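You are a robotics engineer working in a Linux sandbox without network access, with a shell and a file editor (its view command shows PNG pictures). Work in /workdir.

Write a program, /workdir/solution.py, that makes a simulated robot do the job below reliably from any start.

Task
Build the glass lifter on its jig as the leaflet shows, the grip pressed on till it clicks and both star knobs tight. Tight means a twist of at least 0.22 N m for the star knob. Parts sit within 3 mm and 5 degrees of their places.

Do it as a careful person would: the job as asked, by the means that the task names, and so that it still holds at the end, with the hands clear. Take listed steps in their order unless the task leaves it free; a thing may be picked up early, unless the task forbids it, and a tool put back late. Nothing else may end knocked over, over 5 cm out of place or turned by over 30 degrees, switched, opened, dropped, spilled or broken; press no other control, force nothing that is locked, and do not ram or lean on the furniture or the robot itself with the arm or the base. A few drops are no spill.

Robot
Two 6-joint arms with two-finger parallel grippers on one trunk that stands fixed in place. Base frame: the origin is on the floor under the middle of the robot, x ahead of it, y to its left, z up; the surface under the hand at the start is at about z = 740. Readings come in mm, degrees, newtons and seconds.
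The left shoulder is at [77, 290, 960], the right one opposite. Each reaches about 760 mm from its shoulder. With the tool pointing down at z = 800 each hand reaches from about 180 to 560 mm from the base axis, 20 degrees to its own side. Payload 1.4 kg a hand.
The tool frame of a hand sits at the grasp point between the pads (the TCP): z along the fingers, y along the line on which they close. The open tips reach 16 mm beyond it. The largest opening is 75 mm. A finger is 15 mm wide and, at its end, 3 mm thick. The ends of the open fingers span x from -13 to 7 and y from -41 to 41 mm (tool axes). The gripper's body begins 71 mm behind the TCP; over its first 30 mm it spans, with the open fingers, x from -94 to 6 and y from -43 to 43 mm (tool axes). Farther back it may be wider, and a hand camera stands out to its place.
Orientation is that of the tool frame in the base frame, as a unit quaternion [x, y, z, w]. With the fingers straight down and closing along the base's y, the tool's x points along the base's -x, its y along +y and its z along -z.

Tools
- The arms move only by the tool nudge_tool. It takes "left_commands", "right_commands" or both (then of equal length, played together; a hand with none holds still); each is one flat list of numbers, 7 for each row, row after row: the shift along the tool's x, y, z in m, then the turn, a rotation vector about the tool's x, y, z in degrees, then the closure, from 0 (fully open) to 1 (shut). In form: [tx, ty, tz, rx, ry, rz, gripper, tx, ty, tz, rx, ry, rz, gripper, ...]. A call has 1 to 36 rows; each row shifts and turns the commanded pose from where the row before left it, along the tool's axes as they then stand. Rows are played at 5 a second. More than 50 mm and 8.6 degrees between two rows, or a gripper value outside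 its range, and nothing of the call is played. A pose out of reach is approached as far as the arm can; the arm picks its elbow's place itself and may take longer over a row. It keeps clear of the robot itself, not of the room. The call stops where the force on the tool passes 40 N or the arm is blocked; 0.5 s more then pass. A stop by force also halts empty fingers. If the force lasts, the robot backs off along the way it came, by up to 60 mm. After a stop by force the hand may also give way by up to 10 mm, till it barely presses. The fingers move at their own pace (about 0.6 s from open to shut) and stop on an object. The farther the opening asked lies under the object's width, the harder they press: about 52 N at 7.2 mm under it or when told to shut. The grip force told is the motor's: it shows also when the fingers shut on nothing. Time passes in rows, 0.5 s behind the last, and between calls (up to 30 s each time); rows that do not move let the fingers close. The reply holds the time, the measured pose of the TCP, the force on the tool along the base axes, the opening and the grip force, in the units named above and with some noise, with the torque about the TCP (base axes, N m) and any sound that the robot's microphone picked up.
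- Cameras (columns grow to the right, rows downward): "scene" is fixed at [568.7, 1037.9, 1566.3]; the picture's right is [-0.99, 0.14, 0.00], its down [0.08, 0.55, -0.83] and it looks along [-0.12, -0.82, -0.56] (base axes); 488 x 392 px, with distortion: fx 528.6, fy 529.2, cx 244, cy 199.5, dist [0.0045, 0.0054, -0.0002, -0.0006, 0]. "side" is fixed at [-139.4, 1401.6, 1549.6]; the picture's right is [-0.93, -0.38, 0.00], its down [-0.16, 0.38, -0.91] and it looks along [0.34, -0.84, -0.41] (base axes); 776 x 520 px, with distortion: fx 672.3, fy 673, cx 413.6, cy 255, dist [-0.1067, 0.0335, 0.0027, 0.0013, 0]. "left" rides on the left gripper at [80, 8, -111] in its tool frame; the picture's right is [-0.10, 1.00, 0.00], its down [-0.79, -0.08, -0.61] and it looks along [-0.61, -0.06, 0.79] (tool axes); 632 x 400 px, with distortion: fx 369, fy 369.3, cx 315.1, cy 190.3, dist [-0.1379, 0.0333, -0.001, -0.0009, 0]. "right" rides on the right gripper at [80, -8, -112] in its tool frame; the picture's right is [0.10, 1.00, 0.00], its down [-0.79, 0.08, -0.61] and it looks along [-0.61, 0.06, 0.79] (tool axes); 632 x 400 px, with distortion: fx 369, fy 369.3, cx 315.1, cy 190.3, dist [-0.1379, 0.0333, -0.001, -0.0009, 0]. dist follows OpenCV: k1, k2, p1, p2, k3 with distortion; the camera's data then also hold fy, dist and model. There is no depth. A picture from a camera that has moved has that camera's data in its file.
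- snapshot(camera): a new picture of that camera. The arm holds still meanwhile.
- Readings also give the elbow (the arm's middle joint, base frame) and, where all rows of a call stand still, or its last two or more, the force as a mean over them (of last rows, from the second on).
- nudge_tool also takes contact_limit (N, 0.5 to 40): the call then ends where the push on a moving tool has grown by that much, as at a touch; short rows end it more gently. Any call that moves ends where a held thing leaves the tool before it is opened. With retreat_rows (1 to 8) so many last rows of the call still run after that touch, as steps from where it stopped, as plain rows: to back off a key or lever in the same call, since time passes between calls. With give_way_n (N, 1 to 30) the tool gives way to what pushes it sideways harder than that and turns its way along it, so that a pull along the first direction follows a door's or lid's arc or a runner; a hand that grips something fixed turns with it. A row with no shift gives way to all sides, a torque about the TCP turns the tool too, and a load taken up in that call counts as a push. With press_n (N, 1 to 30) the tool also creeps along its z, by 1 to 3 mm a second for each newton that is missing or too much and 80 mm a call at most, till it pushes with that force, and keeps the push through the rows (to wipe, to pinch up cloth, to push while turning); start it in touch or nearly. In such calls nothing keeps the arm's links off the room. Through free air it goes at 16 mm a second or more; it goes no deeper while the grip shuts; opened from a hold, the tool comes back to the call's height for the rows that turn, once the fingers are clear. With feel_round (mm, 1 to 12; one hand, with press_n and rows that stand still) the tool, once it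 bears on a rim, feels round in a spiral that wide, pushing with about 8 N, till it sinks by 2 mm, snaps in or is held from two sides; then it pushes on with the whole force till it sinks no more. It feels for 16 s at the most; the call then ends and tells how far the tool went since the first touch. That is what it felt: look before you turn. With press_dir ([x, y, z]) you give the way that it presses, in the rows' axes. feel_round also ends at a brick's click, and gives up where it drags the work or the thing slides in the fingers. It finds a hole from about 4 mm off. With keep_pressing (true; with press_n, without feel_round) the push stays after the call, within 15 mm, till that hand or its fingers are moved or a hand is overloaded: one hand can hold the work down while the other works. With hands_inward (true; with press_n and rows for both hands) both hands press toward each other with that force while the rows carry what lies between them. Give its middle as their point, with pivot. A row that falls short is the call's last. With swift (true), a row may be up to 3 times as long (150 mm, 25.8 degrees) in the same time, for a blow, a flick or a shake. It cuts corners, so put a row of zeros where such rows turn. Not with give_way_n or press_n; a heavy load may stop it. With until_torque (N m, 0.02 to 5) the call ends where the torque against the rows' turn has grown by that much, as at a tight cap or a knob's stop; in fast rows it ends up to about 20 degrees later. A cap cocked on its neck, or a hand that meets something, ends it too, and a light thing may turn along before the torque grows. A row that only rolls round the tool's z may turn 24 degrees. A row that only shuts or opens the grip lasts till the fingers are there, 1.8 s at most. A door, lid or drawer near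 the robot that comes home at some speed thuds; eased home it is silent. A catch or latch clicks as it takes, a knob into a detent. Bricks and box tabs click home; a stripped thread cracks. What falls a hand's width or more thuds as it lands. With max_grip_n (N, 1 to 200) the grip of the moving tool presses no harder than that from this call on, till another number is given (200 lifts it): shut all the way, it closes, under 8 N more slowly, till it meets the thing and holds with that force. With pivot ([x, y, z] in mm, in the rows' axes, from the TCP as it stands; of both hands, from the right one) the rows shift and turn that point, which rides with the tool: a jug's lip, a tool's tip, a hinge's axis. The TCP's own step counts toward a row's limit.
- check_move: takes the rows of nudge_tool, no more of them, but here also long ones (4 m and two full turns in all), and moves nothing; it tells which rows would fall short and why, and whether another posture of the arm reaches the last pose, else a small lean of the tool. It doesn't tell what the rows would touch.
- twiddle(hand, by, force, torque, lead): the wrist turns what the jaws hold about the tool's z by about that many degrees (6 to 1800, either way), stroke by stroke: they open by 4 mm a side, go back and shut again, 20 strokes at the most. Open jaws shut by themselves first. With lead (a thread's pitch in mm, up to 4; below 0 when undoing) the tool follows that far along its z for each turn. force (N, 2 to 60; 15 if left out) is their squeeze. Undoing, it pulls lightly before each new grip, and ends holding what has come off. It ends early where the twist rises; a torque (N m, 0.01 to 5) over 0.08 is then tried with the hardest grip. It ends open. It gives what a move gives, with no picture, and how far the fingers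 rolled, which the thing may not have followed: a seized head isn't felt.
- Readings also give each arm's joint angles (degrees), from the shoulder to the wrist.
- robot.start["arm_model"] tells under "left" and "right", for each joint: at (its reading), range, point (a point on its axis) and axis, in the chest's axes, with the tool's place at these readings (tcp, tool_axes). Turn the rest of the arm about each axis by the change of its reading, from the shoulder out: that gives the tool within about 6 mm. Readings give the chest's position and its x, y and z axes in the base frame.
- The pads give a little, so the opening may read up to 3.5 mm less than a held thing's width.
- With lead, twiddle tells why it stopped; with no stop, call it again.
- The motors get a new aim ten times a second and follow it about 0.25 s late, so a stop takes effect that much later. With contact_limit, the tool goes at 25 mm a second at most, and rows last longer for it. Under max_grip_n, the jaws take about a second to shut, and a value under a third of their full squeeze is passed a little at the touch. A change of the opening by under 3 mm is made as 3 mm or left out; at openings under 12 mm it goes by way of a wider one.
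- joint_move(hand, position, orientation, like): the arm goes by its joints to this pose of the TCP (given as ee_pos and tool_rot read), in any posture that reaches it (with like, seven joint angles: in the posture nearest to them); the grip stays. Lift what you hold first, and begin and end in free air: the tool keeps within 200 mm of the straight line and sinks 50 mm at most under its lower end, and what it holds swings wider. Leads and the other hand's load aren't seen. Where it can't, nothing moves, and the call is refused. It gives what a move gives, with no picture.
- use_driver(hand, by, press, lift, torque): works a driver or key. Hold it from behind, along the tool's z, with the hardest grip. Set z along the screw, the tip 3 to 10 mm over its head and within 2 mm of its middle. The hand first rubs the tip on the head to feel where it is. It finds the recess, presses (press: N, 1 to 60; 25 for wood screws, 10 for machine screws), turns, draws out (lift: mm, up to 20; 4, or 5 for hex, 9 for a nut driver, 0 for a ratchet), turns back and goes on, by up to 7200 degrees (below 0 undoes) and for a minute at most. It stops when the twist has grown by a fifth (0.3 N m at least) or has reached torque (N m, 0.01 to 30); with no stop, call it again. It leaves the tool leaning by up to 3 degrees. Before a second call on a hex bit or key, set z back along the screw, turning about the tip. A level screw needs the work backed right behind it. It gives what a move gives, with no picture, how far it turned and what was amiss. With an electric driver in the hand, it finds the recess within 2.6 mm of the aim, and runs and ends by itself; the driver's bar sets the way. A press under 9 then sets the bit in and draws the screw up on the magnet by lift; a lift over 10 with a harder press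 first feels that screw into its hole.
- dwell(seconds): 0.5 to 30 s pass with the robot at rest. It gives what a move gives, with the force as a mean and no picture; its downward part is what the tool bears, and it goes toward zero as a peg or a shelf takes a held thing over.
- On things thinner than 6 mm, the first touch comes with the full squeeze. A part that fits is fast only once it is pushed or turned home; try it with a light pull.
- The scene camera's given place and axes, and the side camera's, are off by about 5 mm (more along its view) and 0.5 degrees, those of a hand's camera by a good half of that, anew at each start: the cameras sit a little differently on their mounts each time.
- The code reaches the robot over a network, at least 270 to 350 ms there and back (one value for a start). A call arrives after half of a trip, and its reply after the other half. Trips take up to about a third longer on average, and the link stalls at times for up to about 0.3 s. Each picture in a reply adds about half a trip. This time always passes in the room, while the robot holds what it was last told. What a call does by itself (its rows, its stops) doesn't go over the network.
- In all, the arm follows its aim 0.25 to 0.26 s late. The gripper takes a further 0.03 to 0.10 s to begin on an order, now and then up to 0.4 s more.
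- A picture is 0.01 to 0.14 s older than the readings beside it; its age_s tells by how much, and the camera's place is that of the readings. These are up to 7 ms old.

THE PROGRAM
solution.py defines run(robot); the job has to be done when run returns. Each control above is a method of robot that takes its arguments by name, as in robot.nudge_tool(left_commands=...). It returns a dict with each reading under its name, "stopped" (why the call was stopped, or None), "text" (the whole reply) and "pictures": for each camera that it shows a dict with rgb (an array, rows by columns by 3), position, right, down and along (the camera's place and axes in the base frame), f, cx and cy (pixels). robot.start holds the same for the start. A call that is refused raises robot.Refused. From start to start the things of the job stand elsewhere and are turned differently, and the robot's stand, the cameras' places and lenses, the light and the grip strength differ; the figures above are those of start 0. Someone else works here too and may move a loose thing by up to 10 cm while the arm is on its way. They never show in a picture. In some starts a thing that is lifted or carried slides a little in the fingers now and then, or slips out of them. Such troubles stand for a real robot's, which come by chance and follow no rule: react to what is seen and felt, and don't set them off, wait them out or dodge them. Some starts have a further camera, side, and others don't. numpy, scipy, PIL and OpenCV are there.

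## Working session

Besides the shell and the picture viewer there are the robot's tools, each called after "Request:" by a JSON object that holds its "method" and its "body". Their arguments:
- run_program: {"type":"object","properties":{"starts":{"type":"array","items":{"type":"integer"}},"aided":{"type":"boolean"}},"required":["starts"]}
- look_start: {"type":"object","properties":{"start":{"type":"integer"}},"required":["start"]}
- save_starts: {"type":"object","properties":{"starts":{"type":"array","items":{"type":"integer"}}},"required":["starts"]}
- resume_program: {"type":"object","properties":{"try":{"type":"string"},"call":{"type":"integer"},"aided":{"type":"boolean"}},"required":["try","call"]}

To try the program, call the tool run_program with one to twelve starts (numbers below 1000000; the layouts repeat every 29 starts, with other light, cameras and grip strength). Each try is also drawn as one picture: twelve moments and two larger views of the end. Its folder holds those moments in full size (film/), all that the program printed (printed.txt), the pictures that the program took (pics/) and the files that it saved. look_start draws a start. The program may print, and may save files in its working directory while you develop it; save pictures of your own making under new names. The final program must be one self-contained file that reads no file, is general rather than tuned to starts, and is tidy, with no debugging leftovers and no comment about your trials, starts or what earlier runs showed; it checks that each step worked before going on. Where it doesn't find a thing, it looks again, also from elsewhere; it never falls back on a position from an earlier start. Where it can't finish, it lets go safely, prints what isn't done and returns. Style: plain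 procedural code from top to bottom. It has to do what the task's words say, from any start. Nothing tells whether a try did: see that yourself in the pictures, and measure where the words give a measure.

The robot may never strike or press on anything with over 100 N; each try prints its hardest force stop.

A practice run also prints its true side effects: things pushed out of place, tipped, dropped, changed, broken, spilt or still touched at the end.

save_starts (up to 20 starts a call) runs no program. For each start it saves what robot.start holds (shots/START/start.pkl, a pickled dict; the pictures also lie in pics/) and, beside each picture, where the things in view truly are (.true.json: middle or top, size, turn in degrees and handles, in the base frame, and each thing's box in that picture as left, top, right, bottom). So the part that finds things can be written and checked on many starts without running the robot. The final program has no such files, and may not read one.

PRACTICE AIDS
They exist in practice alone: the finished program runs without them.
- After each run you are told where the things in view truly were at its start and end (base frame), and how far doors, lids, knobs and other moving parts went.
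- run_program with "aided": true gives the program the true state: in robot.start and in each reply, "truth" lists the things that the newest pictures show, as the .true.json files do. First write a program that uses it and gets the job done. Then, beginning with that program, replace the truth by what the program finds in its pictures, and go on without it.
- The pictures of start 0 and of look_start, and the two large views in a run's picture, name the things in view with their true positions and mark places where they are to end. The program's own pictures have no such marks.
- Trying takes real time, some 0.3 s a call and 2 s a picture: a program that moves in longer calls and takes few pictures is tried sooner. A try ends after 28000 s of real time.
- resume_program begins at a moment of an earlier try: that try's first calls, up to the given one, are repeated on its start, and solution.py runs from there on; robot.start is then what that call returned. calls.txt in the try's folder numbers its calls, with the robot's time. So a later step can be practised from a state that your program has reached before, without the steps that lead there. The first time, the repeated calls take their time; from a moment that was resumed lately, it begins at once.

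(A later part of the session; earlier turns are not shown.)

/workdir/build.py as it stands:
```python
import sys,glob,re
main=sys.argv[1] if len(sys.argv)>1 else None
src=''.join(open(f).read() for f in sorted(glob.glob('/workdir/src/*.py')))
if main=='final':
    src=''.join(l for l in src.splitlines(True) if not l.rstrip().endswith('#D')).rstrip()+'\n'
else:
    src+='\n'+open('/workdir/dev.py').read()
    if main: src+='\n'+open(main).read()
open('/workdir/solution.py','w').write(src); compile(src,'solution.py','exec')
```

```bash
cd /workdir && ls && wc -l src/*.py dev.py build.py m_a.py && cat src/10_base.py src/20_shapes.py
```

```text
build.py
crops.py
data.py
dev.py
ed.py
kin.py
kin0.py
lib.py
lib0.py
lib2.py
m_a.py
m_survey.py
models.py
mont.py
mv.py
parts.py
pics
plot.py
runs
shape.py
shots
solution.py
src
start0
t1.py
t10.py
t11.py
t12.py
t13.py
t14.py
t15.py
t16.py
t17.py
t18.py
t2.py
t3.py
t4.py
t5.py
t6.py
t7.py
t8.py
t9.py
tmp
truth.py
vis.py
  217 src/10_base.py
  191 src/20_shapes.py
  166 src/30_motion.py
  235 src/40_vision.py
  172 src/50_find.py
  187 src/60_plan.py
  107 src/70_look.py
  182 src/80_handle.py
   17 src/90_run.py
   44 dev.py
    9 build.py
   32 m_a.py
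 1559 total
"""Builds the glass lifter on its jig: pads, springs, body, grip, star knobs.

Units are mm and degrees; poses are 4x4 matrices. The world frame is the base frame, levelled on the jig.
"""
import itertools

import cv2
import numpy as np
from scipy.spatial import ConvexHull
from scipy.spatial.transform import Rotation

HANDS = ('left', 'right')
SIDE = {'left': 1.0, 'right': -1.0}
OTHER = {'left': 'right', 'right': 'left'}
TABLE = 740.0
JIG_TOP = 752.0
OPEN = 75.0

STATE = {}
ARM = {}


class Failed(Exception):
    """A step could not be completed."""


# ------------------------------------------------------------------ poses

FLIP = np.diag([-1.0, 1.0, -1.0])
UP = np.array([0.0, 0.0, 1.0])


def rx(a):
    c, s = np.cos(np.radians(a)), np.sin(np.radians(a))
    return np.array([[1, 0, 0], [0, c, -s], [0, s, c]])


def ry(a):
    c, s = np.cos(np.radians(a)), np.sin(np.radians(a))
    return np.array([[c, 0, s], [0, 1, 0], [-s, 0, c]])


def rz(a):
    c, s = np.cos(np.radians(a)), np.sin(np.radians(a))
    return np.array([[c, -s, 0], [s, c, 0], [0, 0, 1]])


def rotm(v):
    return cv2.Rodrigues(np.radians(np.asarray(v, float)))[0]


def rotvec(R):
    return np.degrees(Rotation.from_matrix(R).as_rotvec())


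def frame(R, p=0.0):
    T = np.eye(4)
    T[:3, :3], T[:3, 3] = R, p
    return T


def shift(p):
    return frame(np.eye(3), p)


def inv(T):
    return frame(T[:3, :3].T, -T[:3, :3].T @ T[:3, 3])


def apply(T, X):
    return np.asarray(X, float) @ T[:3, :3].T + T[:3, 3]


def twist(d):
    return frame(rotm(d[3:]), d[:3])


def untwist(T):
    return np.r_[T[:3, 3], rotvec(T[:3, :3])]


def adjoint(T):
    """Maps a small shift and turn given in the frame T to the frame that T is given in."""
    R = T[:3, :3]
    return np.block([[R, np.radians(np.cross(T[:3, 3], R.T).T)], [np.zeros((3, 3)), R]])


def unit(v):
    return v / (np.linalg.norm(v, axis=-1, keepdims=True) + 1e-12)


def yaw_of(T):
    return np.degrees(np.arctan2(T[1, 0], T[0, 0]))


def lean_of(T):
    return np.degrees(np.arccos(np.clip(T[2, 2], -1, 1)))


def wrap(a, period=360.0):
    return (a + period / 2) % period - period / 2


def apart(A, B):
    """Level distance between two poses."""
    return np.hypot(*(A[:2, 3] - B[:2, 3]))


def pointing(p, yaw=0.0, pitch=0.0):
    """A tool pose: fingers down, the camera looking along yaw, the tips pitched that way."""
    return frame(rz(yaw) @ ry(-pitch) @ FLIP, p)


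def between(A, B, s):
    return frame(A[:3, :3] @ rotm(s * rotvec(A[:3, :3].T @ B[:3, :3])), A[:3, 3] + s * (B[:3, 3] - A[:3, 3]))


# ------------------------------------------------------------------ arm model

LOW = np.array([-140.0, -80.0, -58.0, -172.0, -80.0, -112.0])
HIGH = np.array([140.0, 110.0, 80.0, -8.0, 80.0, 112.0])
TCP_OFFSET = np.array([-44.0, 0.0, -166.3])
LINK_MASS = np.array([1.4, 1.0, 0.45, 0.35, 0.8])
SAG = np.array([0.0, 0.06, 0.25, 0.55, 0.5, 0.0])
PLAY = np.array([0.17, 0.09, 0.04, 0.08, 0.12, 0.07])


def shoulder(h):
    return np.array([60.0, 300.0 * SIDE[h], 960.0])


def chain(h, a):
    """Joint places, joint axes and tool pose of the ideal arm."""
    R1 = rz(a[0])
    R2 = R1 @ ry(a[1])
    R3 = R2 @ ry(a[2])
    R4 = R3 @ ry(a[3])
    R5 = R4 @ rx(a[4])
    R6 = R5 @ rz(a[5])
    places = np.cumsum([shoulder(h), 20 * R1[:, 0], 264 * R2[:, 2], R3 @ [245, 0, 60], -74 * R4[:, 2], np.zeros(3)], 0)
    axes = np.array([UP, R1[:, 1], R1[:, 1], R1[:, 1], R4[:, 0], R5[:, 2]])
    return places, axes, frame(R6 @ FLIP, places[5] + R6 @ TCP_OFFSET)


def forward(h, a):
    return chain(h, a)[2]


def backward(h, T):
    """Joint angles of the ideal arm for a tool pose, or None."""
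    R = T[:3, :3] @ FLIP
    wrist = T[:3, 3] - R @ TCP_OFFSET - shoulder(h)
    a1 = np.degrees(np.arctan2(wrist[1], wrist[0]))
    M = rz(-a1) @ R
    pitch, a5, a6 = np.degrees([np.arctan2(M[0, 2], M[2, 2]), np.arcsin(-M[1, 2]), np.arctan2(M[1, 0], M[1, 1])])
    u = rz(-a1) @ wrist + ry(pitch) @ [0, 0, 74] - [20, 0, 0]
    fore = np.hypot(245, 60)
    cosine = (u @ u - 264 ** 2 - fore ** 2) / (2 * 264 * fore)
    if abs(cosine) > 1:
        return None
    bend = np.arccos(cosine)
    a2 = np.degrees(np.arctan2(u[0], u[2]) - np.arctan2(fore * np.sin(bend), 264 + fore * cosine))
    a3 = np.degrees(bend - np.arctan2(245, 60))
    return np.array([a1, a2, a3, pitch - a2 - a3, a5, a6])


def levers(places, axes, point):
    """Shift of a point (mm) and turn (degrees) for one degree about each axis."""
    return np.vstack([np.radians(np.cross(axes, point - places).T), axes.T])


def gravity(h, q):
    """Torque of the arm's own weight on each joint, N m."""
    P, A, T = chain(h, q)
    middles = np.array([(P[1] + P[2]) / 2, (P[2] + P[3]) / 2, (P[3] + P[4]) / 2, P[4], apply(T, [-35, 0, -100])])
    arms = np.cross(middles[None] - P[:, None], -9.81e-3 * UP) * LINK_MASS[None, :, None]
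    return ((arms * A[:, None]).sum(2) * np.triu(np.ones((6, 5)), -1)).sum(1)


def read_joints(reply, h):
    """Joint angles, sharpened with the finer readings of the tool and the elbow."""
    r = np.array(reply[h + '_joint angles'])[[0, 1, 3, 4, 5, 6]] - [0, 0, 90, 90, 90, 0]
    q = r * [-SIDE[h], 1, 1, 1, SIDE[h], SIDE[h]]
    P, A, T = chain(h, q)
    R = Rotation.from_quat(reply[h + '_tool_rot']).as_matrix()
    rows = np.vstack([np.eye(6), levers(P, A, T[:3, 3]), levers(P, A, P[2])[:3] * [1, 1, 0, 0, 0, 0]])
    gaps = np.r_[np.zeros(6), reply[h + '_ee_pos'] - T[:3, 3], rotvec(R @ T[:3, :3].T), reply[h + '_elbow'] - P[2]]
    noise = np.repeat([0.03, 0.03, 0.1, 0.06, 0.15], 3)
    return q + np.linalg.lstsq(rows / noise[:, None], gaps / noise, rcond=None)[0]


def footing(h):
    """How the arm's base truly stands, as a correction in the world frame."""
    return shift(shoulder(h)) @ twist(ARM[h]['errors'][6:12]) @ shift(-shoulder(h))


def true_chain(h, link):
    P, A, T = chain(h, link + ARM[h]['errors'][:6] + SAG * gravity(h, link))
    B = footing(h)
    return apply(B, P), A @ B[:3, :3].T, B @ T @ twist(ARM[h]['errors'][12:])


def tool_pose(h):
    return true_chain(h, ARM[h]['link'])[2]


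def joints_for(h, T, slack=0.0):
    """Joint readings that bring the true tool to a pose, or None if that is out of range."""
    a = backward(h, inv(footing(h)) @ T @ inv(twist(ARM[h]['errors'][12:])))
    if a is None:
        return None
    q = a - ARM[h]['errors'][:6]
    if (q < LOW - slack).any() or (q > HIGH + slack).any():
        return None
    return q - SAG * gravity(h, q)


# ------------------------------------------------------------------ shapes of the parts

ANY, DARK, WOOD, YELLOW, RED, GREY, DARK_LINE, LIGHT_LINE = range(8)
TINT = np.array([[0, 0, 0], [0.33, 0.34, 0.33], [-0.7, -0.3, 0], [-0.3, -0.45, 0.75], [-0.45, 0.55, 0.35],
                 [-1.3, 0.1, 1.0], [0.5, 0.4, 0.1], [-0.33, -0.34, -0.33]])
GREY_ON_WOOD = np.array([0.77, 0.07, -1.14])
POINT, ALONG, OUT, FACE_A, FACE_B = (slice(k, k + 3) for k in range(0, 15, 3))
KIND, WEIGHT, CREASE = 15, 16, 17


def edges(A, B, out, kind, weight=1.0, step=3.0, face_a=UP, face_b=UP, crease=-1.0):
    """Samples segments into rows; the columns are named above. A crease below 0 means a drawn line."""
    A, B = np.atleast_2d(A).astype(float), np.atleast_2d(B).astype(float)
    n = np.maximum(1, np.round(np.linalg.norm(B - A, axis=1) / step)).astype(int)
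    i = np.repeat(np.arange(len(A)), n)
    s = (np.arange(len(i)) - np.repeat(np.cumsum(n) - n, n) + 0.5) / n[i]
    vectors = [unit(np.broadcast_to(v, A.shape)[i]) for v in (B - A, out, face_a, face_b)]
    numbers = [np.broadcast_to(v, len(A))[i] for v in (kind, weight, crease)]
    return np.column_stack([A[i] + s[:, None] * (B - A)[i], *vectors, *numbers])


def circle(r, z, x=0.0, n=48):
    a = (np.arange(n) + 0.5) * 2 * np.pi / n
    return np.c_[x + r * np.cos(a), r * np.sin(a), z + 0 * a]


def oblong(x0, x1, w, z):
    return np.array([[x1, w, z], [x0, w, z], [x0, -w, z], [x1, -w, z]], float)


def loft(rings, kind, weight=1.0, step=3.0, crease=0.4, core=None):
    """A solid drawn through a stack of outlines: its edges, its corners and its bounding planes."""
    R = np.array(rings, float)
    N = np.roll(R, -1, 1)
    cap = unit(np.cross(R[0] - R[0].mean(0), N[0] - R[0].mean(0)).sum(0))
    turn = np.sign(cap @ (R[-1] - R[0]).mean(0))
    faces = turn * unit(np.cross(N[1:] - R[:-1], R[1:] - N[:-1]))
    caps = np.tile(turn * cap, (1, R.shape[1], 1))
    bands = np.concatenate([-caps, faces, caps])
    pairs = (R, R[:-1]), (N, R[1:]), (bands[:-1], faces), (bands[1:], np.roll(faces, 1, 1))
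    A, B, face_a, face_b = (np.vstack([a.reshape(-1, 3), b.reshape(-1, 3)]) for a, b in pairs)
    sharp = crease * ((face_a * face_b).sum(1) < 0.8)
    hull = ConvexHull(np.vstack(rings if core is None else core))
    return dict(edges=edges(A, B, face_a + face_b, kind, weight, step, face_a, face_b, sharp),
                corners=[R.reshape(-1, 3)], planes=[np.unique(hull.equations.round(5), axis=0)])


def drawn(ring, kind, weight=1.0, step=3.0, keep=slice(None)):
    """A level outline on a surface."""
    ends = np.roll(ring, -1, 0)
    return dict(edges=edges(ring[keep], ends[keep], np.cross(ends - ring, UP)[keep], kind, weight, step),
                corners=[], planes=[])


def join(*shapes):
    return dict(edges=np.vstack([s['edges'] for s in shapes]),
                corners=[c for s in shapes for c in s['corners']], planes=[p for s in shapes for p in s['planes']])


def moved(T, shape):
    E = shape['edges'].copy()
    for columns in (POINT, ALONG, OUT, FACE_A, FACE_B):
        E[:, columns] = E[:, columns] @ T[:3, :3].T
    E[:, POINT] += T[:3, 3]
    return dict(edges=E, corners=[apply(T, c) for c in shape['corners']], planes=[p @ inv(T) for p in shape['planes']])


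def both_ends(shape):
    return join(shape, moved(frame(rz(180)), shape))


SEAT = 120.0
PAD_THICK, SHANK_TOP, STUD_TOP = 6.0, 25.5, 46.5
SPRING_TOP = 13.6
BOSS_TOP, BAR_TOP, SHOULDER_TOP = 26.0, 46.8, 52.0
GRIP_TOP = 13.7
KNOB_TOP = 18.0


def jig_shape():
    board = loft([oblong(-194.6, 194.6, 59.7, z) for z in (-11.5, 0)], WOOD, step=5, crease=1)
    board['edges'][board['edges'][:, 2] < -1, WEIGHT] = 0.2
    angle = np.abs(np.arange(72) * 5 - 175)
    ring = drawn(circle(45.5, 0, SEAT, 72), DARK_LINE, step=4, keep=(angle < 158) & (np.abs(angle - 55) > 9))
    return join(board, both_ends(join(ring, drawn(oblong(167, 179, 4, 0), DARK, step=2, keep=[3]))))


def pad_shape():
    disc = loft([circle(45, z, n=72) for z in (0, PAD_THICK)], GREY, crease=0)
    tab = loft([oblong(43, 57.7, 5.7, z) for z in (0, 3.3)], GREY, step=2, crease=0)
    shank = loft([oblong(-w, w, w, z) for w, z in ((6, PAD_THICK), (6, SHANK_TOP), (3, 30.5))], ANY, 0.6)
    stud = loft([circle(4, z, n=16) for z in (29.5, STUD_TOP - 0.7)], ANY, 0.5, crease=0)
    return join(disc, tab, shank, stud, drawn(circle(30, PAD_THICK), ANY))


def spring_shape():
    rings = [circle(r, z, n=40) for r, z in ((11.45, 0), (12.45, 1.2), (12.45, SPRING_TOP - 1.2), (11.45, SPRING_TOP))]
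    return join(loft(rings, GREY, step=1.5, crease=0), drawn(circle(11.25, SPRING_TOP, n=40), LIGHT_LINE, 0.7))


def body_shape():
    cup = loft([circle(r, z, SEAT, 72) for r, z in ((46, 0), (46, 4), (30, 15.9), (15.5, 22))], YELLOW, step=4)
    cup['edges'][cup['edges'][:, 2] < 0.1, KIND:CREASE] = ANY, 0.3
    boss = loft([circle(16.1, z, SEAT, 32) for z in (20, BOSS_TOP)], YELLOW)
    hole = drawn(oblong(SEAT - 6.33, SEAT + 6.33, 6.33, BOSS_TOP), DARK, 1.5, 2)
    side = (49.9, SHOULDER_TOP), (61.1, SHOULDER_TOP), (94.6, 16.4), (75.6, 4.2), (49.9, 32.2)
    ramp = loft([[(x, y, z) for x, z in side] for y in (-13.5, 13.5)], YELLOW)
    half = [(9.95, 32.5), (10.85, 33.4), (10.85, BAR_TOP - 0.9), (9.95, BAR_TOP)]
    section = half + [(-y, z) for y, z in half[::-1]]
    bar = loft([[(x, y, z) for y, z in section] for x in (-51, 51)], YELLOW, step=4, crease=0)
    return join(both_ends(join(cup, boss, hole, ramp)), bar)


def grip_shape():
    half = [(14.5, 0), (14.5, GRIP_TOP - 1.2), (13.3, GRIP_TOP)]
    section = half + [(-y, z) for y, z in half[::-1]]
    shape = loft([[(x, y, z) for y, z in section] for x in (-49, 49)], GREY, step=2.5, crease=0)
    E = shape['edges']
    shape['edges'] = E[(E[:, 2] > 0.1) | (np.abs(E[:, ALONG][:, 0]) > 0.9)]
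    return shape


def knob_shape():
    r = 19.7 + 1.15 * np.cos(7 * (np.arange(56) + 0.5) * 2 * np.pi / 56)
    rings = [circle(r, 7.3, n=56), circle(r, KNOB_TOP - 1.3, n=56), circle(r - 1.3, KNOB_TOP, n=56)]
    star = loft(rings, RED, crease=0, core=[circle(18.5, 7.3), circle(18.5, KNOB_TOP)])
    hub = loft([circle(10, z, n=24) for z in (0, 7.3)], RED, 0.3, crease=0)
    return join(star, hub, drawn(circle(3.9, KNOB_TOP, n=20), DARK, 1.5))


SHAPE = dict(jig=jig_shape(), pad=pad_shape(), spring=spring_shape(), body=body_shape(), grip=grip_shape(),
             knob=knob_shape())
SYMMETRY = dict(jig=180.0, pad=360.0, spring=0.0, body=180.0, grip=180.0, knob=360 / 7)


def finger_edges(h, width):
    """The outline of the fingers in their own camera, in the tool frame."""
    w, s, found = width / 2, SIDE[h], []
    for f in (1, -1):
        found.append(edges([7.36, f * (w + 1.41), 14], [7.73, f * (w + 6.02), -12.4], [0, f, 0], DARK))
        found.append(edges([7.78, f * (w + 7.24), -16.4], [8.1, f * (w + 20.01), -47.3], [0, f, 0], DARK))
        if w > 30:
            found.append(edges([-13.65, f * w, 8], [-39.46, f * w, -32], [0, -f, 0], DARK))
            found.append(edges([5, f * w, 15.8], [-3, f * w, 15.8], [0, -f, 0], DARK, step=1.5))
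    if w > 30:
        found.append(edges([6.14, s * (w - 12), -63.03], [6.14, s * (w - 28), -63.03], UP, DARK, step=2))
        found.append(edges([6.14, s * (w - 35.4), -65], [6.14, s * (w - 35.4), -70], [0, -s, 0], DARK, step=1))
        found.append(edges([-2, -s * 2, -69.23], [-2, -s * 18, -69.23], UP, DARK, step=2))
    return dict(edges=np.vstack(found), corners=[], planes=[], always=True)


def hand_pieces(h, width):
    """Convex pieces of the gripper, in the tool frame."""
    w = width / 2
    levels = (16, -9, 1.5), (-14, -28, 6.5), (-51, -53, 23), (-68, -80, 24)
    pieces = [[(x, f * (w + y), z) for z, back, thick in pair for x in (8, back) for y in (0, thick)]
              for f in (1, -1) for pair in zip(levels, levels[1:])]
    pieces.append([(x, SIDE[h] * (w + y), z) for x in (7, -15) for y in (-36, 22) for z in (-62, -72)])
    pieces.append([(x, y, z) for x in (7, -94) for y in (-43, 43) for z in (-69, -100)])
    return [np.array(piece, float) for piece in pieces]


def crossings(shape, X, eye):
    """For each point, as seen from the eye: is a solid in front of it, and is one behind it?"""
    front, back = np.zeros(len(X), bool), np.zeros(len(X), bool)
    for planes in shape['planes']:
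        rate = (X - eye) @ planes[:, :3].T
        t = -(planes[:, :3] @ eye + planes[:, 3] + 0.35) / np.where(rate == 0, 1e-12, rate)
        enter = np.where(rate < 0, t, 0).max(1)
        hit = enter < np.where(rate >= 0, t, 9).min(1)
        front |= hit & (enter < 1)
        back |= hit & (enter >= 1)
    return front, back


def outline(shape, eye):
    """The edges of a shape that show from the eye."""
    E = shape['edges']
    if shape.get('always'):
        return E
    view = unit(eye - E[:, POINT])
    a, b, end_on = ((view * E[:, columns]).sum(1) for columns in (FACE_A, FACE_B, ALONG))
    shown = ((a * b < 0) | ((np.minimum(a, b) > 0.15) & (E[:, CREASE] != 0))) & (np.abs(end_on) < 0.95)
    E, rim = E[shown], (a * b < 0)[shown]
    front, back = crossings(shape, E[:, POINT], eye)
    inner = (E[:, CREASE] >= 0) & (back | ~rim)
    E[inner, KIND] = ANY
    E[inner, WEIGHT] *= np.where(rim, 0.4, E[:, CREASE])[inner]
    return E[~front]
```

```bash
cd /workdir && cat src/30_motion.py src/40_vision.py
```

```text
# ------------------------------------------------------------------ moving the soft arm

STIFFNESS = np.radians([80.0, 80.0, 80.0, 10.0, 10.0, 10.0])
FRICTION = np.array([0.5, 1.7, 1.1, 1.2, 1.05, 1.0])
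BREAKAWAY = np.array([0.8, 1.8, 1.05, 1.2, 1.3, 1.0])
BIAS = np.array([0.0, -0.3, -0.3, 0.1, 0.0, 0.0])
JOINTS = np.arange(6)
JOINT_SETS = np.array(list(itertools.product((False, True), repeat=6)))


def note(reply):
    """Takes in the readings of a reply. The links follow the motors with a little play."""
    for h in HANDS:
        arm = ARM[h]
        arm['q'] = read_joints(reply, h)
        arm['link'] = np.clip(arm.get('link', arm['q']), arm['q'] - PLAY, arm['q'] + PLAY)
        arm['width'] = reply[h + '_width']
    STATE['reply'] = reply
    return reply


def give(h, q, force, torque=(0, 0, 0)):
    """How far the aim must lead the joints for the tool to exert a force and a torque (N, N m)."""
    P, A, T = chain(h, q)
    return (np.cross(A, T[:3, 3] - P) @ force / 1000 + A @ np.asarray(torque, float)) / STIFFNESS


def neutral(h, q):
    """The aim at which friction holds each joint in the middle of its band."""
    return q + ARM[h]['drag'].mean(0) + give(h, q, ARM[h]['weight'] * UP)


def play(h, aims, widths=None, **options):
    """Sends a list of joint aims as rows."""
    arm = ARM[h]
    widths = [arm['asked']] * len(aims) if widths is None else widths
    aims, widths = list(aims), list(widths)
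    for k in range(len(aims))[::-1]:
        last = aims[k - 1] if k else arm['aim']
        step = untwist(inv(forward(h, last)) @ forward(h, aims[k]))
        n = int(max(np.linalg.norm(step[:3]) / 42, np.linalg.norm(step[3:]) / 7.6)) + 1
        aims[k:k + 1], widths[k:k + 1] = np.linspace(last, aims[k], n + 1)[1:], [widths[k]] * n
    poses = [forward(h, a) for a in (arm['aim'], *aims)]
    rows = [[*(untwist(inv(A) @ B) / [1000, 1000, 1000, 1, 1, 1]), 1 - w / OPEN]
            for A, B, w in zip(poses, poses[1:], widths)]
    for first in range(0, len(rows), 36):
        chunk = rows[first:first + 36]
        reply = note(STATE['robot'].nudge_tool(**{h + '_commands': np.ravel(chunk).tolist()}, **options))
        arm['aim'], arm['asked'] = aims[first + len(chunk) - 1], widths[first + len(chunk) - 1]
        if reply['stopped']:
            log(h, 'stopped:', reply['stopped'])  #D
            anchor(h)
            break
    return reply


def anchor(h):
    """Sets the aim to a known value where the arm stands, after a call that moved it by itself."""
    arm = ARM[h]
    aim = neutral(h, arm['q'])
    T = forward(h, aim)
    like = np.insert(aim * [-SIDE[h], 1, 1, 1, SIDE[h], SIDE[h]] + [0, 0, 90, 90, 90, 0], 2, 0)
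    note(STATE['robot'].joint_move(hand=h, position=T[:3, 3].tolist(), like=like.tolist(),
                                   orientation=Rotation.from_matrix(T[:3, :3]).as_quat().tolist()))
    arm['aim'] = aim


def paced(h, path, pace):
    """Spreads rows along a joint path, about pace mm each, easing in and out."""
    path = np.array(path)
    moves = np.array([untwist(inv(forward(h, a)) @ forward(h, b)) for a, b in zip(path, path[1:])])
    steps = np.max([np.linalg.norm(moves[:, :3], axis=1), 4.5 * np.linalg.norm(moves[:, 3:], axis=1),
                    4.5 * np.abs(np.diff(path, axis=0)).max(1)], 0)
    length = np.r_[0, np.cumsum(steps + 1e-6)]
    n = int(np.ceil(length[-1] / pace)) + 2
    speed = np.minimum(np.minimum(np.arange(n) + 0.7, np.arange(n)[::-1] + 0.4), 2.5)
    at = np.cumsum(speed) / speed.sum() * length[-1]
    return np.column_stack([np.interp(at, length, path[:, j]) for j in JOINTS])


def follow(h, path, pace=25.0, width=None, relax=True):
    """Runs along a joint path, leading each joint by its friction, and learns that friction."""
    arm = ARM[h]
    stops = paced(h, [arm['q'], *path], pace)
    way = np.diff(np.vstack([arm['q'], stops]), axis=0)
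    way = np.clip(way / np.linalg.norm(way, axis=1)[:, None].clip(1e-6) * 25, -1, 1)
    band = (arm['drag'][1] - arm['drag'][0]) / 2
    aims = [neutral(h, q) + band * w for q, w in zip(stops, way)]
    aims += [aims[-1]] * 2 + [neutral(h, stops[-1])] * relax
    moved_far = np.abs(stops[-1] - stops[max(0, len(stops) - 7)]) > 1.0
    reply = play(h, aims, None if width is None else [width] * len(aims))
    miss = arm['q'] - stops[-1]
    if not reply['stopped'] and np.abs(miss).max() < 1.5:
        arm['drag'][(way[-1] > 0).astype(int), JOINTS] -= 0.5 * miss * (moved_far & (np.abs(way[-1]) == 1))
    log(h, 'follow miss', miss, way[-1].round(1), len(aims))  #D
    return reply


def straight(h, goal, slack=4.0):
    """The joint path on which the tool goes straight to a pose, or None."""
    start = tool_pose(h)
    n = 2 + int(np.abs(untwist(inv(start) @ goal)).max() / 6)
    path = [joints_for(h, between(start, goal, s), slack) for s in np.linspace(0, 1, n)]
    if any(q is None for q in path):
        return None
    lead = PLAY * np.clip((path[-1] - path[-2]) / 0.05, -1, 1)
    return [q + lead for q in path[1:]]


def go_straight(h, goal, pace=8.0, width=None):
    path = straight(h, goal)
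    if path is None:
        raise Failed('a pose is out of reach')
    return follow(h, path, pace, width)


def pulse(h, step):
    """Moves joints by small steps: a short push past their friction, then back to rest."""
    arm = ARM[h]
    before, way = arm['q'], np.sign(step)
    side = (way > 0).astype(int)
    push = np.abs(step) + arm['breakaway'][side, JOINTS]
    out = neutral(h, before) + way * push
    play(h, [out, out, neutral(h, before + step)])
    gone = (arm['q'] - before) * way
    change = np.where(gone > 0.03, 0.6 * (np.abs(step) - gone), np.minimum(np.abs(step), 0.15) + 0.08)
    arm['breakaway'][side, JOINTS] += np.clip(change, -0.4, 0.4) * np.abs(way)
    arm['breakaway'] = np.clip(arm['breakaway'], 0.3 * BREAKAWAY, BREAKAWAY + 1.0)
    log(h, 'pulse', step, '->', arm['q'] - before)  #D


def error_of(h, goal, point):
    """What a point of the tool, and the tool's turn, still lack to a pose (world axes)."""
    T = tool_pose(h)
    return np.r_[apply(goal, point) - apply(T, point), rotvec(goal[:3, :3] @ T[:3, :3].T)]


def settle(h, goal, point, within, tries=10):
    """Pulses the tool onto a pose. within: the allowed level, height, lean and turn errors at the tool's point."""
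    arm = ARM[h]
    allowed = np.array(within, float)[[0, 0, 1, 2, 2, 3]]
    for _ in range(tries):
        error = error_of(h, goal, point) / allowed
        if error @ error < 1:
            return True
        places, axes, T = true_chain(h, arm['link'])
        J = levers(places, axes, apply(T, point)) / allowed[:, None]
        options = []
        for used in JOINT_SETS[1:]:
            K = J * used
            scatter = (K * K).sum(0)
            step = np.linalg.solve(K.T @ K + np.diag(0.05 * scatter + 1e-3), K.T @ error)
            options.append((((K @ step - error) ** 2).sum() + scatter @ (0.1 ** 2 + 0.05 * step ** 2), step))
        step = min(options, key=lambda option: option[0])[1]
        step = np.where(np.abs(step) > 0.01, arm['link'] + step + PLAY * np.sign(step) - arm['q'], 0)
        pulse(h, np.clip(step, -2.5, 2.5))
    error = error_of(h, goal, point) / allowed
    return error @ error < 1


def set_fingers(h, width, rows, **options):
    """Opens or shuts the fingers while the arm rests."""
    play(h, [ARM[h]['aim']] * rows, [width] * rows, **options)
    return ARM[h]['width']


# ------------------------------------------------------------------ fitting shapes to pictures

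def project(p, X):
    """Pixels of points that are given in the camera's frame."""
    z = np.maximum(X[..., 2], 1e-3)
    x, y = X[..., 0] / z, X[..., 1] / z
    k1, k2, p1, p2, k3 = p['dist']
    r2 = np.minimum(x * x + y * y, 2.5)
    k = 1 + r2 * (k1 + r2 * (k2 + r2 * k3))
    return np.stack([p['f'] * (x * k + 2 * p1 * x * y + p2 * (r2 + 2 * x * x)) + p['cx'],
                     p['fy'] * (y * k + p1 * (r2 + 2 * y * y) + 2 * p2 * x * y) + p['cy']], -1)


def sample(image, u):
    u = np.clip(u, -9, 9999).astype(np.float32)
    return cv2.remap(image, u[..., 0], u[..., 1], cv2.INTER_LINEAR, borderMode=cv2.BORDER_REPLICATE)


def camera_pose(p):
    return true_chain(p['hand'], p['link'])[2] @ ARM[p['hand']]['mount']


def cover(p, T, pieces, grow):
    """The pixels that convex pieces hide; T is their pose in the camera's frame."""
    mask = np.zeros(p['image'].shape[:2], np.uint8)
    for corners in pieces:
        if len(corners) < 12:
            corners = np.vstack([corners, *[(corners + np.roll(corners, k, 0)) / 2 for k in range(1, 5)]])
        X = apply(T, corners)
        X = X[X[:, 2] > 10]
        if len(X) > 2 and (np.hypot(X[:, 0], X[:, 1]) / X[:, 2]).min() < 1.5:
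            cv2.fillConvexPoly(mask, cv2.convexHull(np.clip(project(p, X), -3000, 3000).round().astype(np.int32)), 1)
    return cv2.dilate(mask, cv2.getStructuringElement(cv2.MORPH_ELLIPSE, (2 * grow + 1, 2 * grow + 1)))


def mask_hand(p):
    p['mask'] = cover(p, inv(ARM[p['hand']]['mount']), hand_pieces(p['hand'], p['width']), 3)


def develop(h, raw):
    """Prepares a hand camera's picture: colours balanced on the blue table, the gripper masked."""
    arm = ARM[h]
    image = cv2.GaussianBlur(raw['rgb'].astype(np.float32), (0, 0), 0.6)
    p = {key: raw[key] for key in ('f', 'fy', 'cx', 'cy', 'dist')}
    p.update(hand=h, link=arm['link'], width=arm['width'], image=image)
    mask_hand(p)
    free = image[p['mask'] == 0] + 6
    blue = free[(free[:, 2] > 1.12 * free[:, 0]) & (free[:, 2] > free[:, 1]) & (free[:, 2] > 60)]
    if len(blue) > 4000 or (len(blue) > 200 and 'table' not in arm):
        arm['table'] = np.median(blue, 0)
    table = arm.get('table', TABLE_COLOUR)
    p['image'] = (image * TABLE_COLOUR / table).astype(np.float32)
    return p


def snapshot(h):
    return develop(h, STATE['robot'].snapshot(camera=h)['pictures'][h])


def in_view(p, X, u, mask):
    rows, columns = mask.shape
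    ok = (X[..., 2] > 20) & (np.hypot(X[..., 0], X[..., 1]) < 1.35 * X[..., 2])
    ok &= (u[..., 0] > 3) & (u[..., 0] < columns - 4) & (u[..., 1] > 3) & (u[..., 1] < rows - 4)
    ok[ok] = mask[u[ok][:, 1].round().astype(int), u[ok][:, 0].round().astype(int)] == 0
    return ok


def edges_in_picture(p, T, shape, mask, blockers=()):
    """The edges that show, their places in the camera's frame, their pixels and their outward normals."""
    E = outline(shape, inv(T)[:3, 3])
    X = apply(T, E[:, POINT])
    u = project(p, X)
    ok = in_view(p, X, u, mask)
    for pose, other in blockers:
        ok[ok] = ~crossings(other, apply(inv(pose), X[ok]), inv(pose)[:3, 3])[0]
    E, X, u = E[ok], X[ok], u[ok]
    along, out = (project(p, X + 0.05 * E[:, columns] @ T[:3, :3].T) - u for columns in (ALONG, OUT))
    n = unit(np.c_[along[:, 1], -along[:, 0]])
    return E, X, u, n * np.where((n * out).sum(1) < 0, -1, 1)[:, None], ok.mean() if len(ok) else 0.0


def contrast(kind, outer, inner, ground):
    """The step in colour across edges. A grey part is told from its ground by hue, so that shadows do not count."""
    step, kind = outer - inner, kind[:, None]
    warmth = (ground[..., 0] - ground[..., 2]) / (ground.mean(2) + 10)
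    strength = np.where((kind == GREY) & (warmth > 0.2), step @ GREY_ON_WOOD, (step * TINT[kind]).sum(2))
    unknown = (kind == ANY) | ((kind == GREY) & (warmth > -0.13) & (warmth <= 0.2))
    return np.where(unknown, np.sqrt((step ** 2).mean(2)), strength)


def response(p, u, n, kind, offsets):
    """Edge strength at half-pixel offsets along the normals."""
    s = np.r_[offsets[0] - np.arange(4, 0, -1) / 2, offsets, offsets[-1] + np.arange(1, 5) / 2]
    at, side = u[:, None] + s[None, :, None] * n[:, None], 1.2 * np.c_[-n[:, 1], n[:, 0]][:, None]
    profile = sum(sample(p['image'], at + k * side) for k in (-1, 0, 1)) / 3
    tinted = (profile * TINT[kind][:, None]).sum(2)
    line = 0.75 * (tinted[:, 8:] + tinted[:, :-8]) - 1.5 * tinted[:, 4:-4] - 0.45 * np.abs(tinted[:, 8:] - tinted[:, :-8])
    strength = contrast(kind, profile[:, 6:-2], profile[:, 2:-6], profile[:, -2:].mean(1, keepdims=True))
    strength = np.where(np.isin(kind, (DARK_LINE, LIGHT_LINE))[:, None], line, strength)
    return strength / (0.04 * profile.mean((1, 2)) + 4)[:, None]


def peaks(strength, offsets):
    """The three strongest edges along each normal: offsets and strengths."""
    middle = strength[:, 1:-1]
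    tops = np.where((middle >= strength[:, :-2]) & (middle > strength[:, 2:]) & (middle > 0.45), middle, 0)
    k, i = np.argsort(-tops, 1)[:, :3], np.arange(len(strength))[:, None]
    a, b, c = (strength[i, k + d] for d in range(3))
    return offsets[k + 1] + 0.5 * np.clip(0.5 * (a - c) / np.minimum(a - 2 * b + c, -1e-6), -1, 1), tops[i, k]


def fit(p, expected, shape, sigma, T=None, reaches=(8, 4, 2.5), mask=None, blockers=()):
    """Fits a shape's pose in the camera's frame. sigma: how far it may be from the expected pose, in its own axes."""
    mask = p['mask'] if mask is None else mask
    prior = np.diag(1 / np.square(np.array(sigma, float))) if np.ndim(sigma) == 1 else sigma
    T = expected if T is None else T
    for reach in reaches:
        E, X, u, n, share = edges_in_picture(p, T, shape, mask, blockers)
        if len(E) < 8:
            return dict(T=T, score=0.0, count=0, share=share)
        offsets = np.arange(-reach, reach + 0.1, 0.5)
        strength = response(p, u, n, E[:, KIND].astype(int), offsets)
        strength[sample(mask, u[:, None] + offsets[None, :, None] * n[:, None]) > 0] = 0
        found, power = peaks(strength, offsets)
        G = np.stack([((project(p, X + 0.01 * axis) - u) * n).sum(1) / 0.01 for axis in T[:3, :3].T], 1)
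        J = np.c_[G, np.radians(np.cross(E[:, POINT], G))]
        worth = power / (power + 1.5) * np.sqrt(power / (power.max(1, keepdims=True) + 1e-9))
        d, off_prior, i = np.zeros(6), untwist(inv(expected) @ T), np.arange(len(E))
        for soft in np.geomspace(0.6 * reach, max(0.5, 0.15 * reach), 6):
            w = worth / (1 + ((found - (J @ d)[:, None]) / soft) ** 2 / 2) ** 2
            k = w.argmax(1)
            weighted = J * (w[i, k] * E[:, WEIGHT] / (0.5 + 0.3 * soft) ** 2)[:, None]
            H, pull = weighted.T @ J, weighted.T @ found[i, k]
            d = np.linalg.solve(H + prior, pull - prior @ off_prior)
        T = T @ twist(d)
    good = (np.abs(found[i, k] - J @ d) < 1.0) & (power[i, k] > 0.7)
    return dict(T=T, H=H, pull=pull - H @ d, edges=E, good=good, count=int(good.sum()), share=share,
                score=float(good @ E[:, WEIGHT] / E[:, WEIGHT].sum()))


def slide(p, T, shape, radius, step=2.0, mask=None, blockers=()):
    """The best shift of a shape across the picture, within a radius in pixels, and how well it matches there."""
    mask = p['mask'] if mask is None else mask
    E, X, u, n, _ = edges_in_picture(p, T, shape, 0 * mask, blockers)
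    if len(E) < 8:
        return T, 0.0
    span = np.arange(-radius, radius + 0.1, step)
    shifts = np.stack(np.meshgrid(span, span), -1).reshape(-1, 2)
    image = cv2.GaussianBlur(p['image'], (0, 0), 0.6 * step)
    at, across, kind = u[:, None] + shifts, n[:, None] * (0.5 + 0.6 * step), E[:, KIND].astype(int)
    A, B, C = (sample(image, at + k * across) for k in (1, -1, 0))
    a, b, c = ((v * TINT[kind][:, None]).sum(2) for v in (A, B, C))
    line = 2 * (a + b - 2 * c) - np.abs(a - b)
    strength = np.where(np.isin(kind, (DARK_LINE, LIGHT_LINE))[:, None], line, contrast(kind, A, B, A)).clip(0)
    match = E[:, WEIGHT] @ np.where(sample(mask, at) > 0, 0.1, strength / (strength + 20)) / E[:, WEIGHT].sum()
    best = shifts[match.argmax()] / p['f'] * X[:, 2].mean()
    return shift([*best, 0]) @ T, match.max()


def spin(p, T, shape, angles, mask=None, blockers=()):
    """The pose, among turns about the shape's own axis, whose edges show most strongly."""
    mask = p['mask'] if mask is None else mask
    poses, matches = [T @ frame(rz(a)) for a in angles], []
    for pose in poses:
        E, _, u, n, _ = edges_in_picture(p, pose, shape, mask, blockers)
        power = response(p, u, n, E[:, KIND].astype(int), np.arange(-1, 1.1, 0.5)).max(1).clip(0) if len(E) else 0
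        matches.append((E[:, WEIGHT] * (power / (power + 2) - 0.3)).sum())
    return poses[int(np.argmax(matches))]


# ------------------------------------------------------------------ calibration

TABLE_COLOUR = np.array([110.0, 130.0, 160.0])
ARM_MEAN = np.r_[0, -0.8, -0.5, np.zeros(15)]
ARM_SPREAD = np.array([1.5, 1.0, 1.2, 2.0, 2.0, 3.0, 2.0, 3.0, 1.0, 0.25, 0.3, 0.01, 2.0, 2.0, 2.0, 0.3, 0.3, 0.01])


def fit_mount(h, pictures):
    """Finds how a camera sits on its gripper, from the outline of the fingers."""
    arm = ARM[h]
    stated = inv(arm['stated mount'])
    prior = adjoint(stated).T @ np.diag(1 / np.square([3, 3, 3, 0.3, 0.3, 0.3])) @ adjoint(stated)
    views = [(p, finger_edges(h, p['width']), 0 * p['mask']) for p in pictures]
    starts = [fit(p, stated, shape, prior, slide(p, stated, shape, 26, 2, blank)[0], (12, 8, 5, 3), blank)
              for p, shape, blank in views]
    T = max(starts, key=lambda m: m['count'])['T']
    for reach in (5, 3, 2.5):
        fits = [fit(p, T, shape, [1e-3] * 6, None, (reach,), blank) for p, shape, blank in views]
        fits = [m for m in fits if m['count']]
        pull = sum(m['pull'] for m in fits) - prior @ untwist(inv(stated) @ T)
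        T = T @ twist(np.linalg.solve(sum(m['H'] for m in fits) + prior, pull))
    arm['mount'] = inv(T)
    log(h, 'mount', untwist(stated @ arm['mount']), np.array([m['score'] for m in fits]))  #D
    for p in pictures:
        mask_hand(p)


def calibrate():
    """Fits the errors of the arms' joints, bases and tools, and the jig's place, to all sightings of the jig."""
    n = len(ARM_SPREAD)
    lift = np.zeros(2 * n + 3)
    lift[[8, n + 8]] = 4.0
    prior = np.linalg.inv(np.diag(np.r_[ARM_SPREAD, ARM_SPREAD, 100, 100, 30] ** 2) + np.outer(lift, lift))
    for _ in range(3):
        jig = STATE['jig']
        A, b = prior.copy(), -prior @ np.r_[ARM['left']['errors'] - ARM_MEAN, ARM['right']['errors'] - ARM_MEAN, 0, 0, 0]
        for h, link, seen, spread in STATE['sightings']:
            places, axes, T = true_chain(h, link)
            placed = T @ ARM[h]['mount'] @ seen
            half_turn = frame(rz(180 * (placed[:3, 0] @ jig[:3, 0] < 0)))
            placed = placed @ half_turn
            miss = np.r_[jig[:3, 3] - placed[:3, 3], rotvec(jig[:3, :3] @ placed[:3, :3].T)]
            joints, about_jig = levers(places, axes, jig[:3, 3]), shift(-jig[:3, 3])
            J, k = np.zeros((6, 2 * n + 3)), n * HANDS.index(h)
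            J[:, k:k + n] = np.c_[joints, adjoint(about_jig @ shift(shoulder(h))), adjoint(about_jig @ T)]
            J[[0, 1, 5], [-3, -2, -1]] = -1
            turn = adjoint(frame(jig[:3, :3]) @ half_turn)
            W = np.linalg.inv(turn @ spread @ turn.T + 0.08 ** 2 * joints @ joints.T + np.diag([0.04] * 3 + [4e-4] * 3))
            W /= 1 + miss @ W @ miss / 30
            A += J.T @ W @ J
            b += J.T @ W @ miss
        d = np.linalg.solve(A, b)
        ARM['left']['errors'] = ARM['left']['errors'] + d[:n]
        ARM['right']['errors'] = ARM['right']['errors'] + d[n:2 * n]
        STATE['jig'] = frame(rz(yaw_of(jig) + d[-1]), jig[:3, 3] + [d[-3], d[-2], 0])


def record_sighting(p, m):
    """Keeps a good fit of the jig for the calibration."""
    if m['score'] > 0.7 and m['count'] > 80:
        STATE['sightings'].append((p['hand'], p['link'], m['T'], 4 * np.linalg.inv(m['H'] + 1e-4 * np.eye(6))))
        return True
    return False
```

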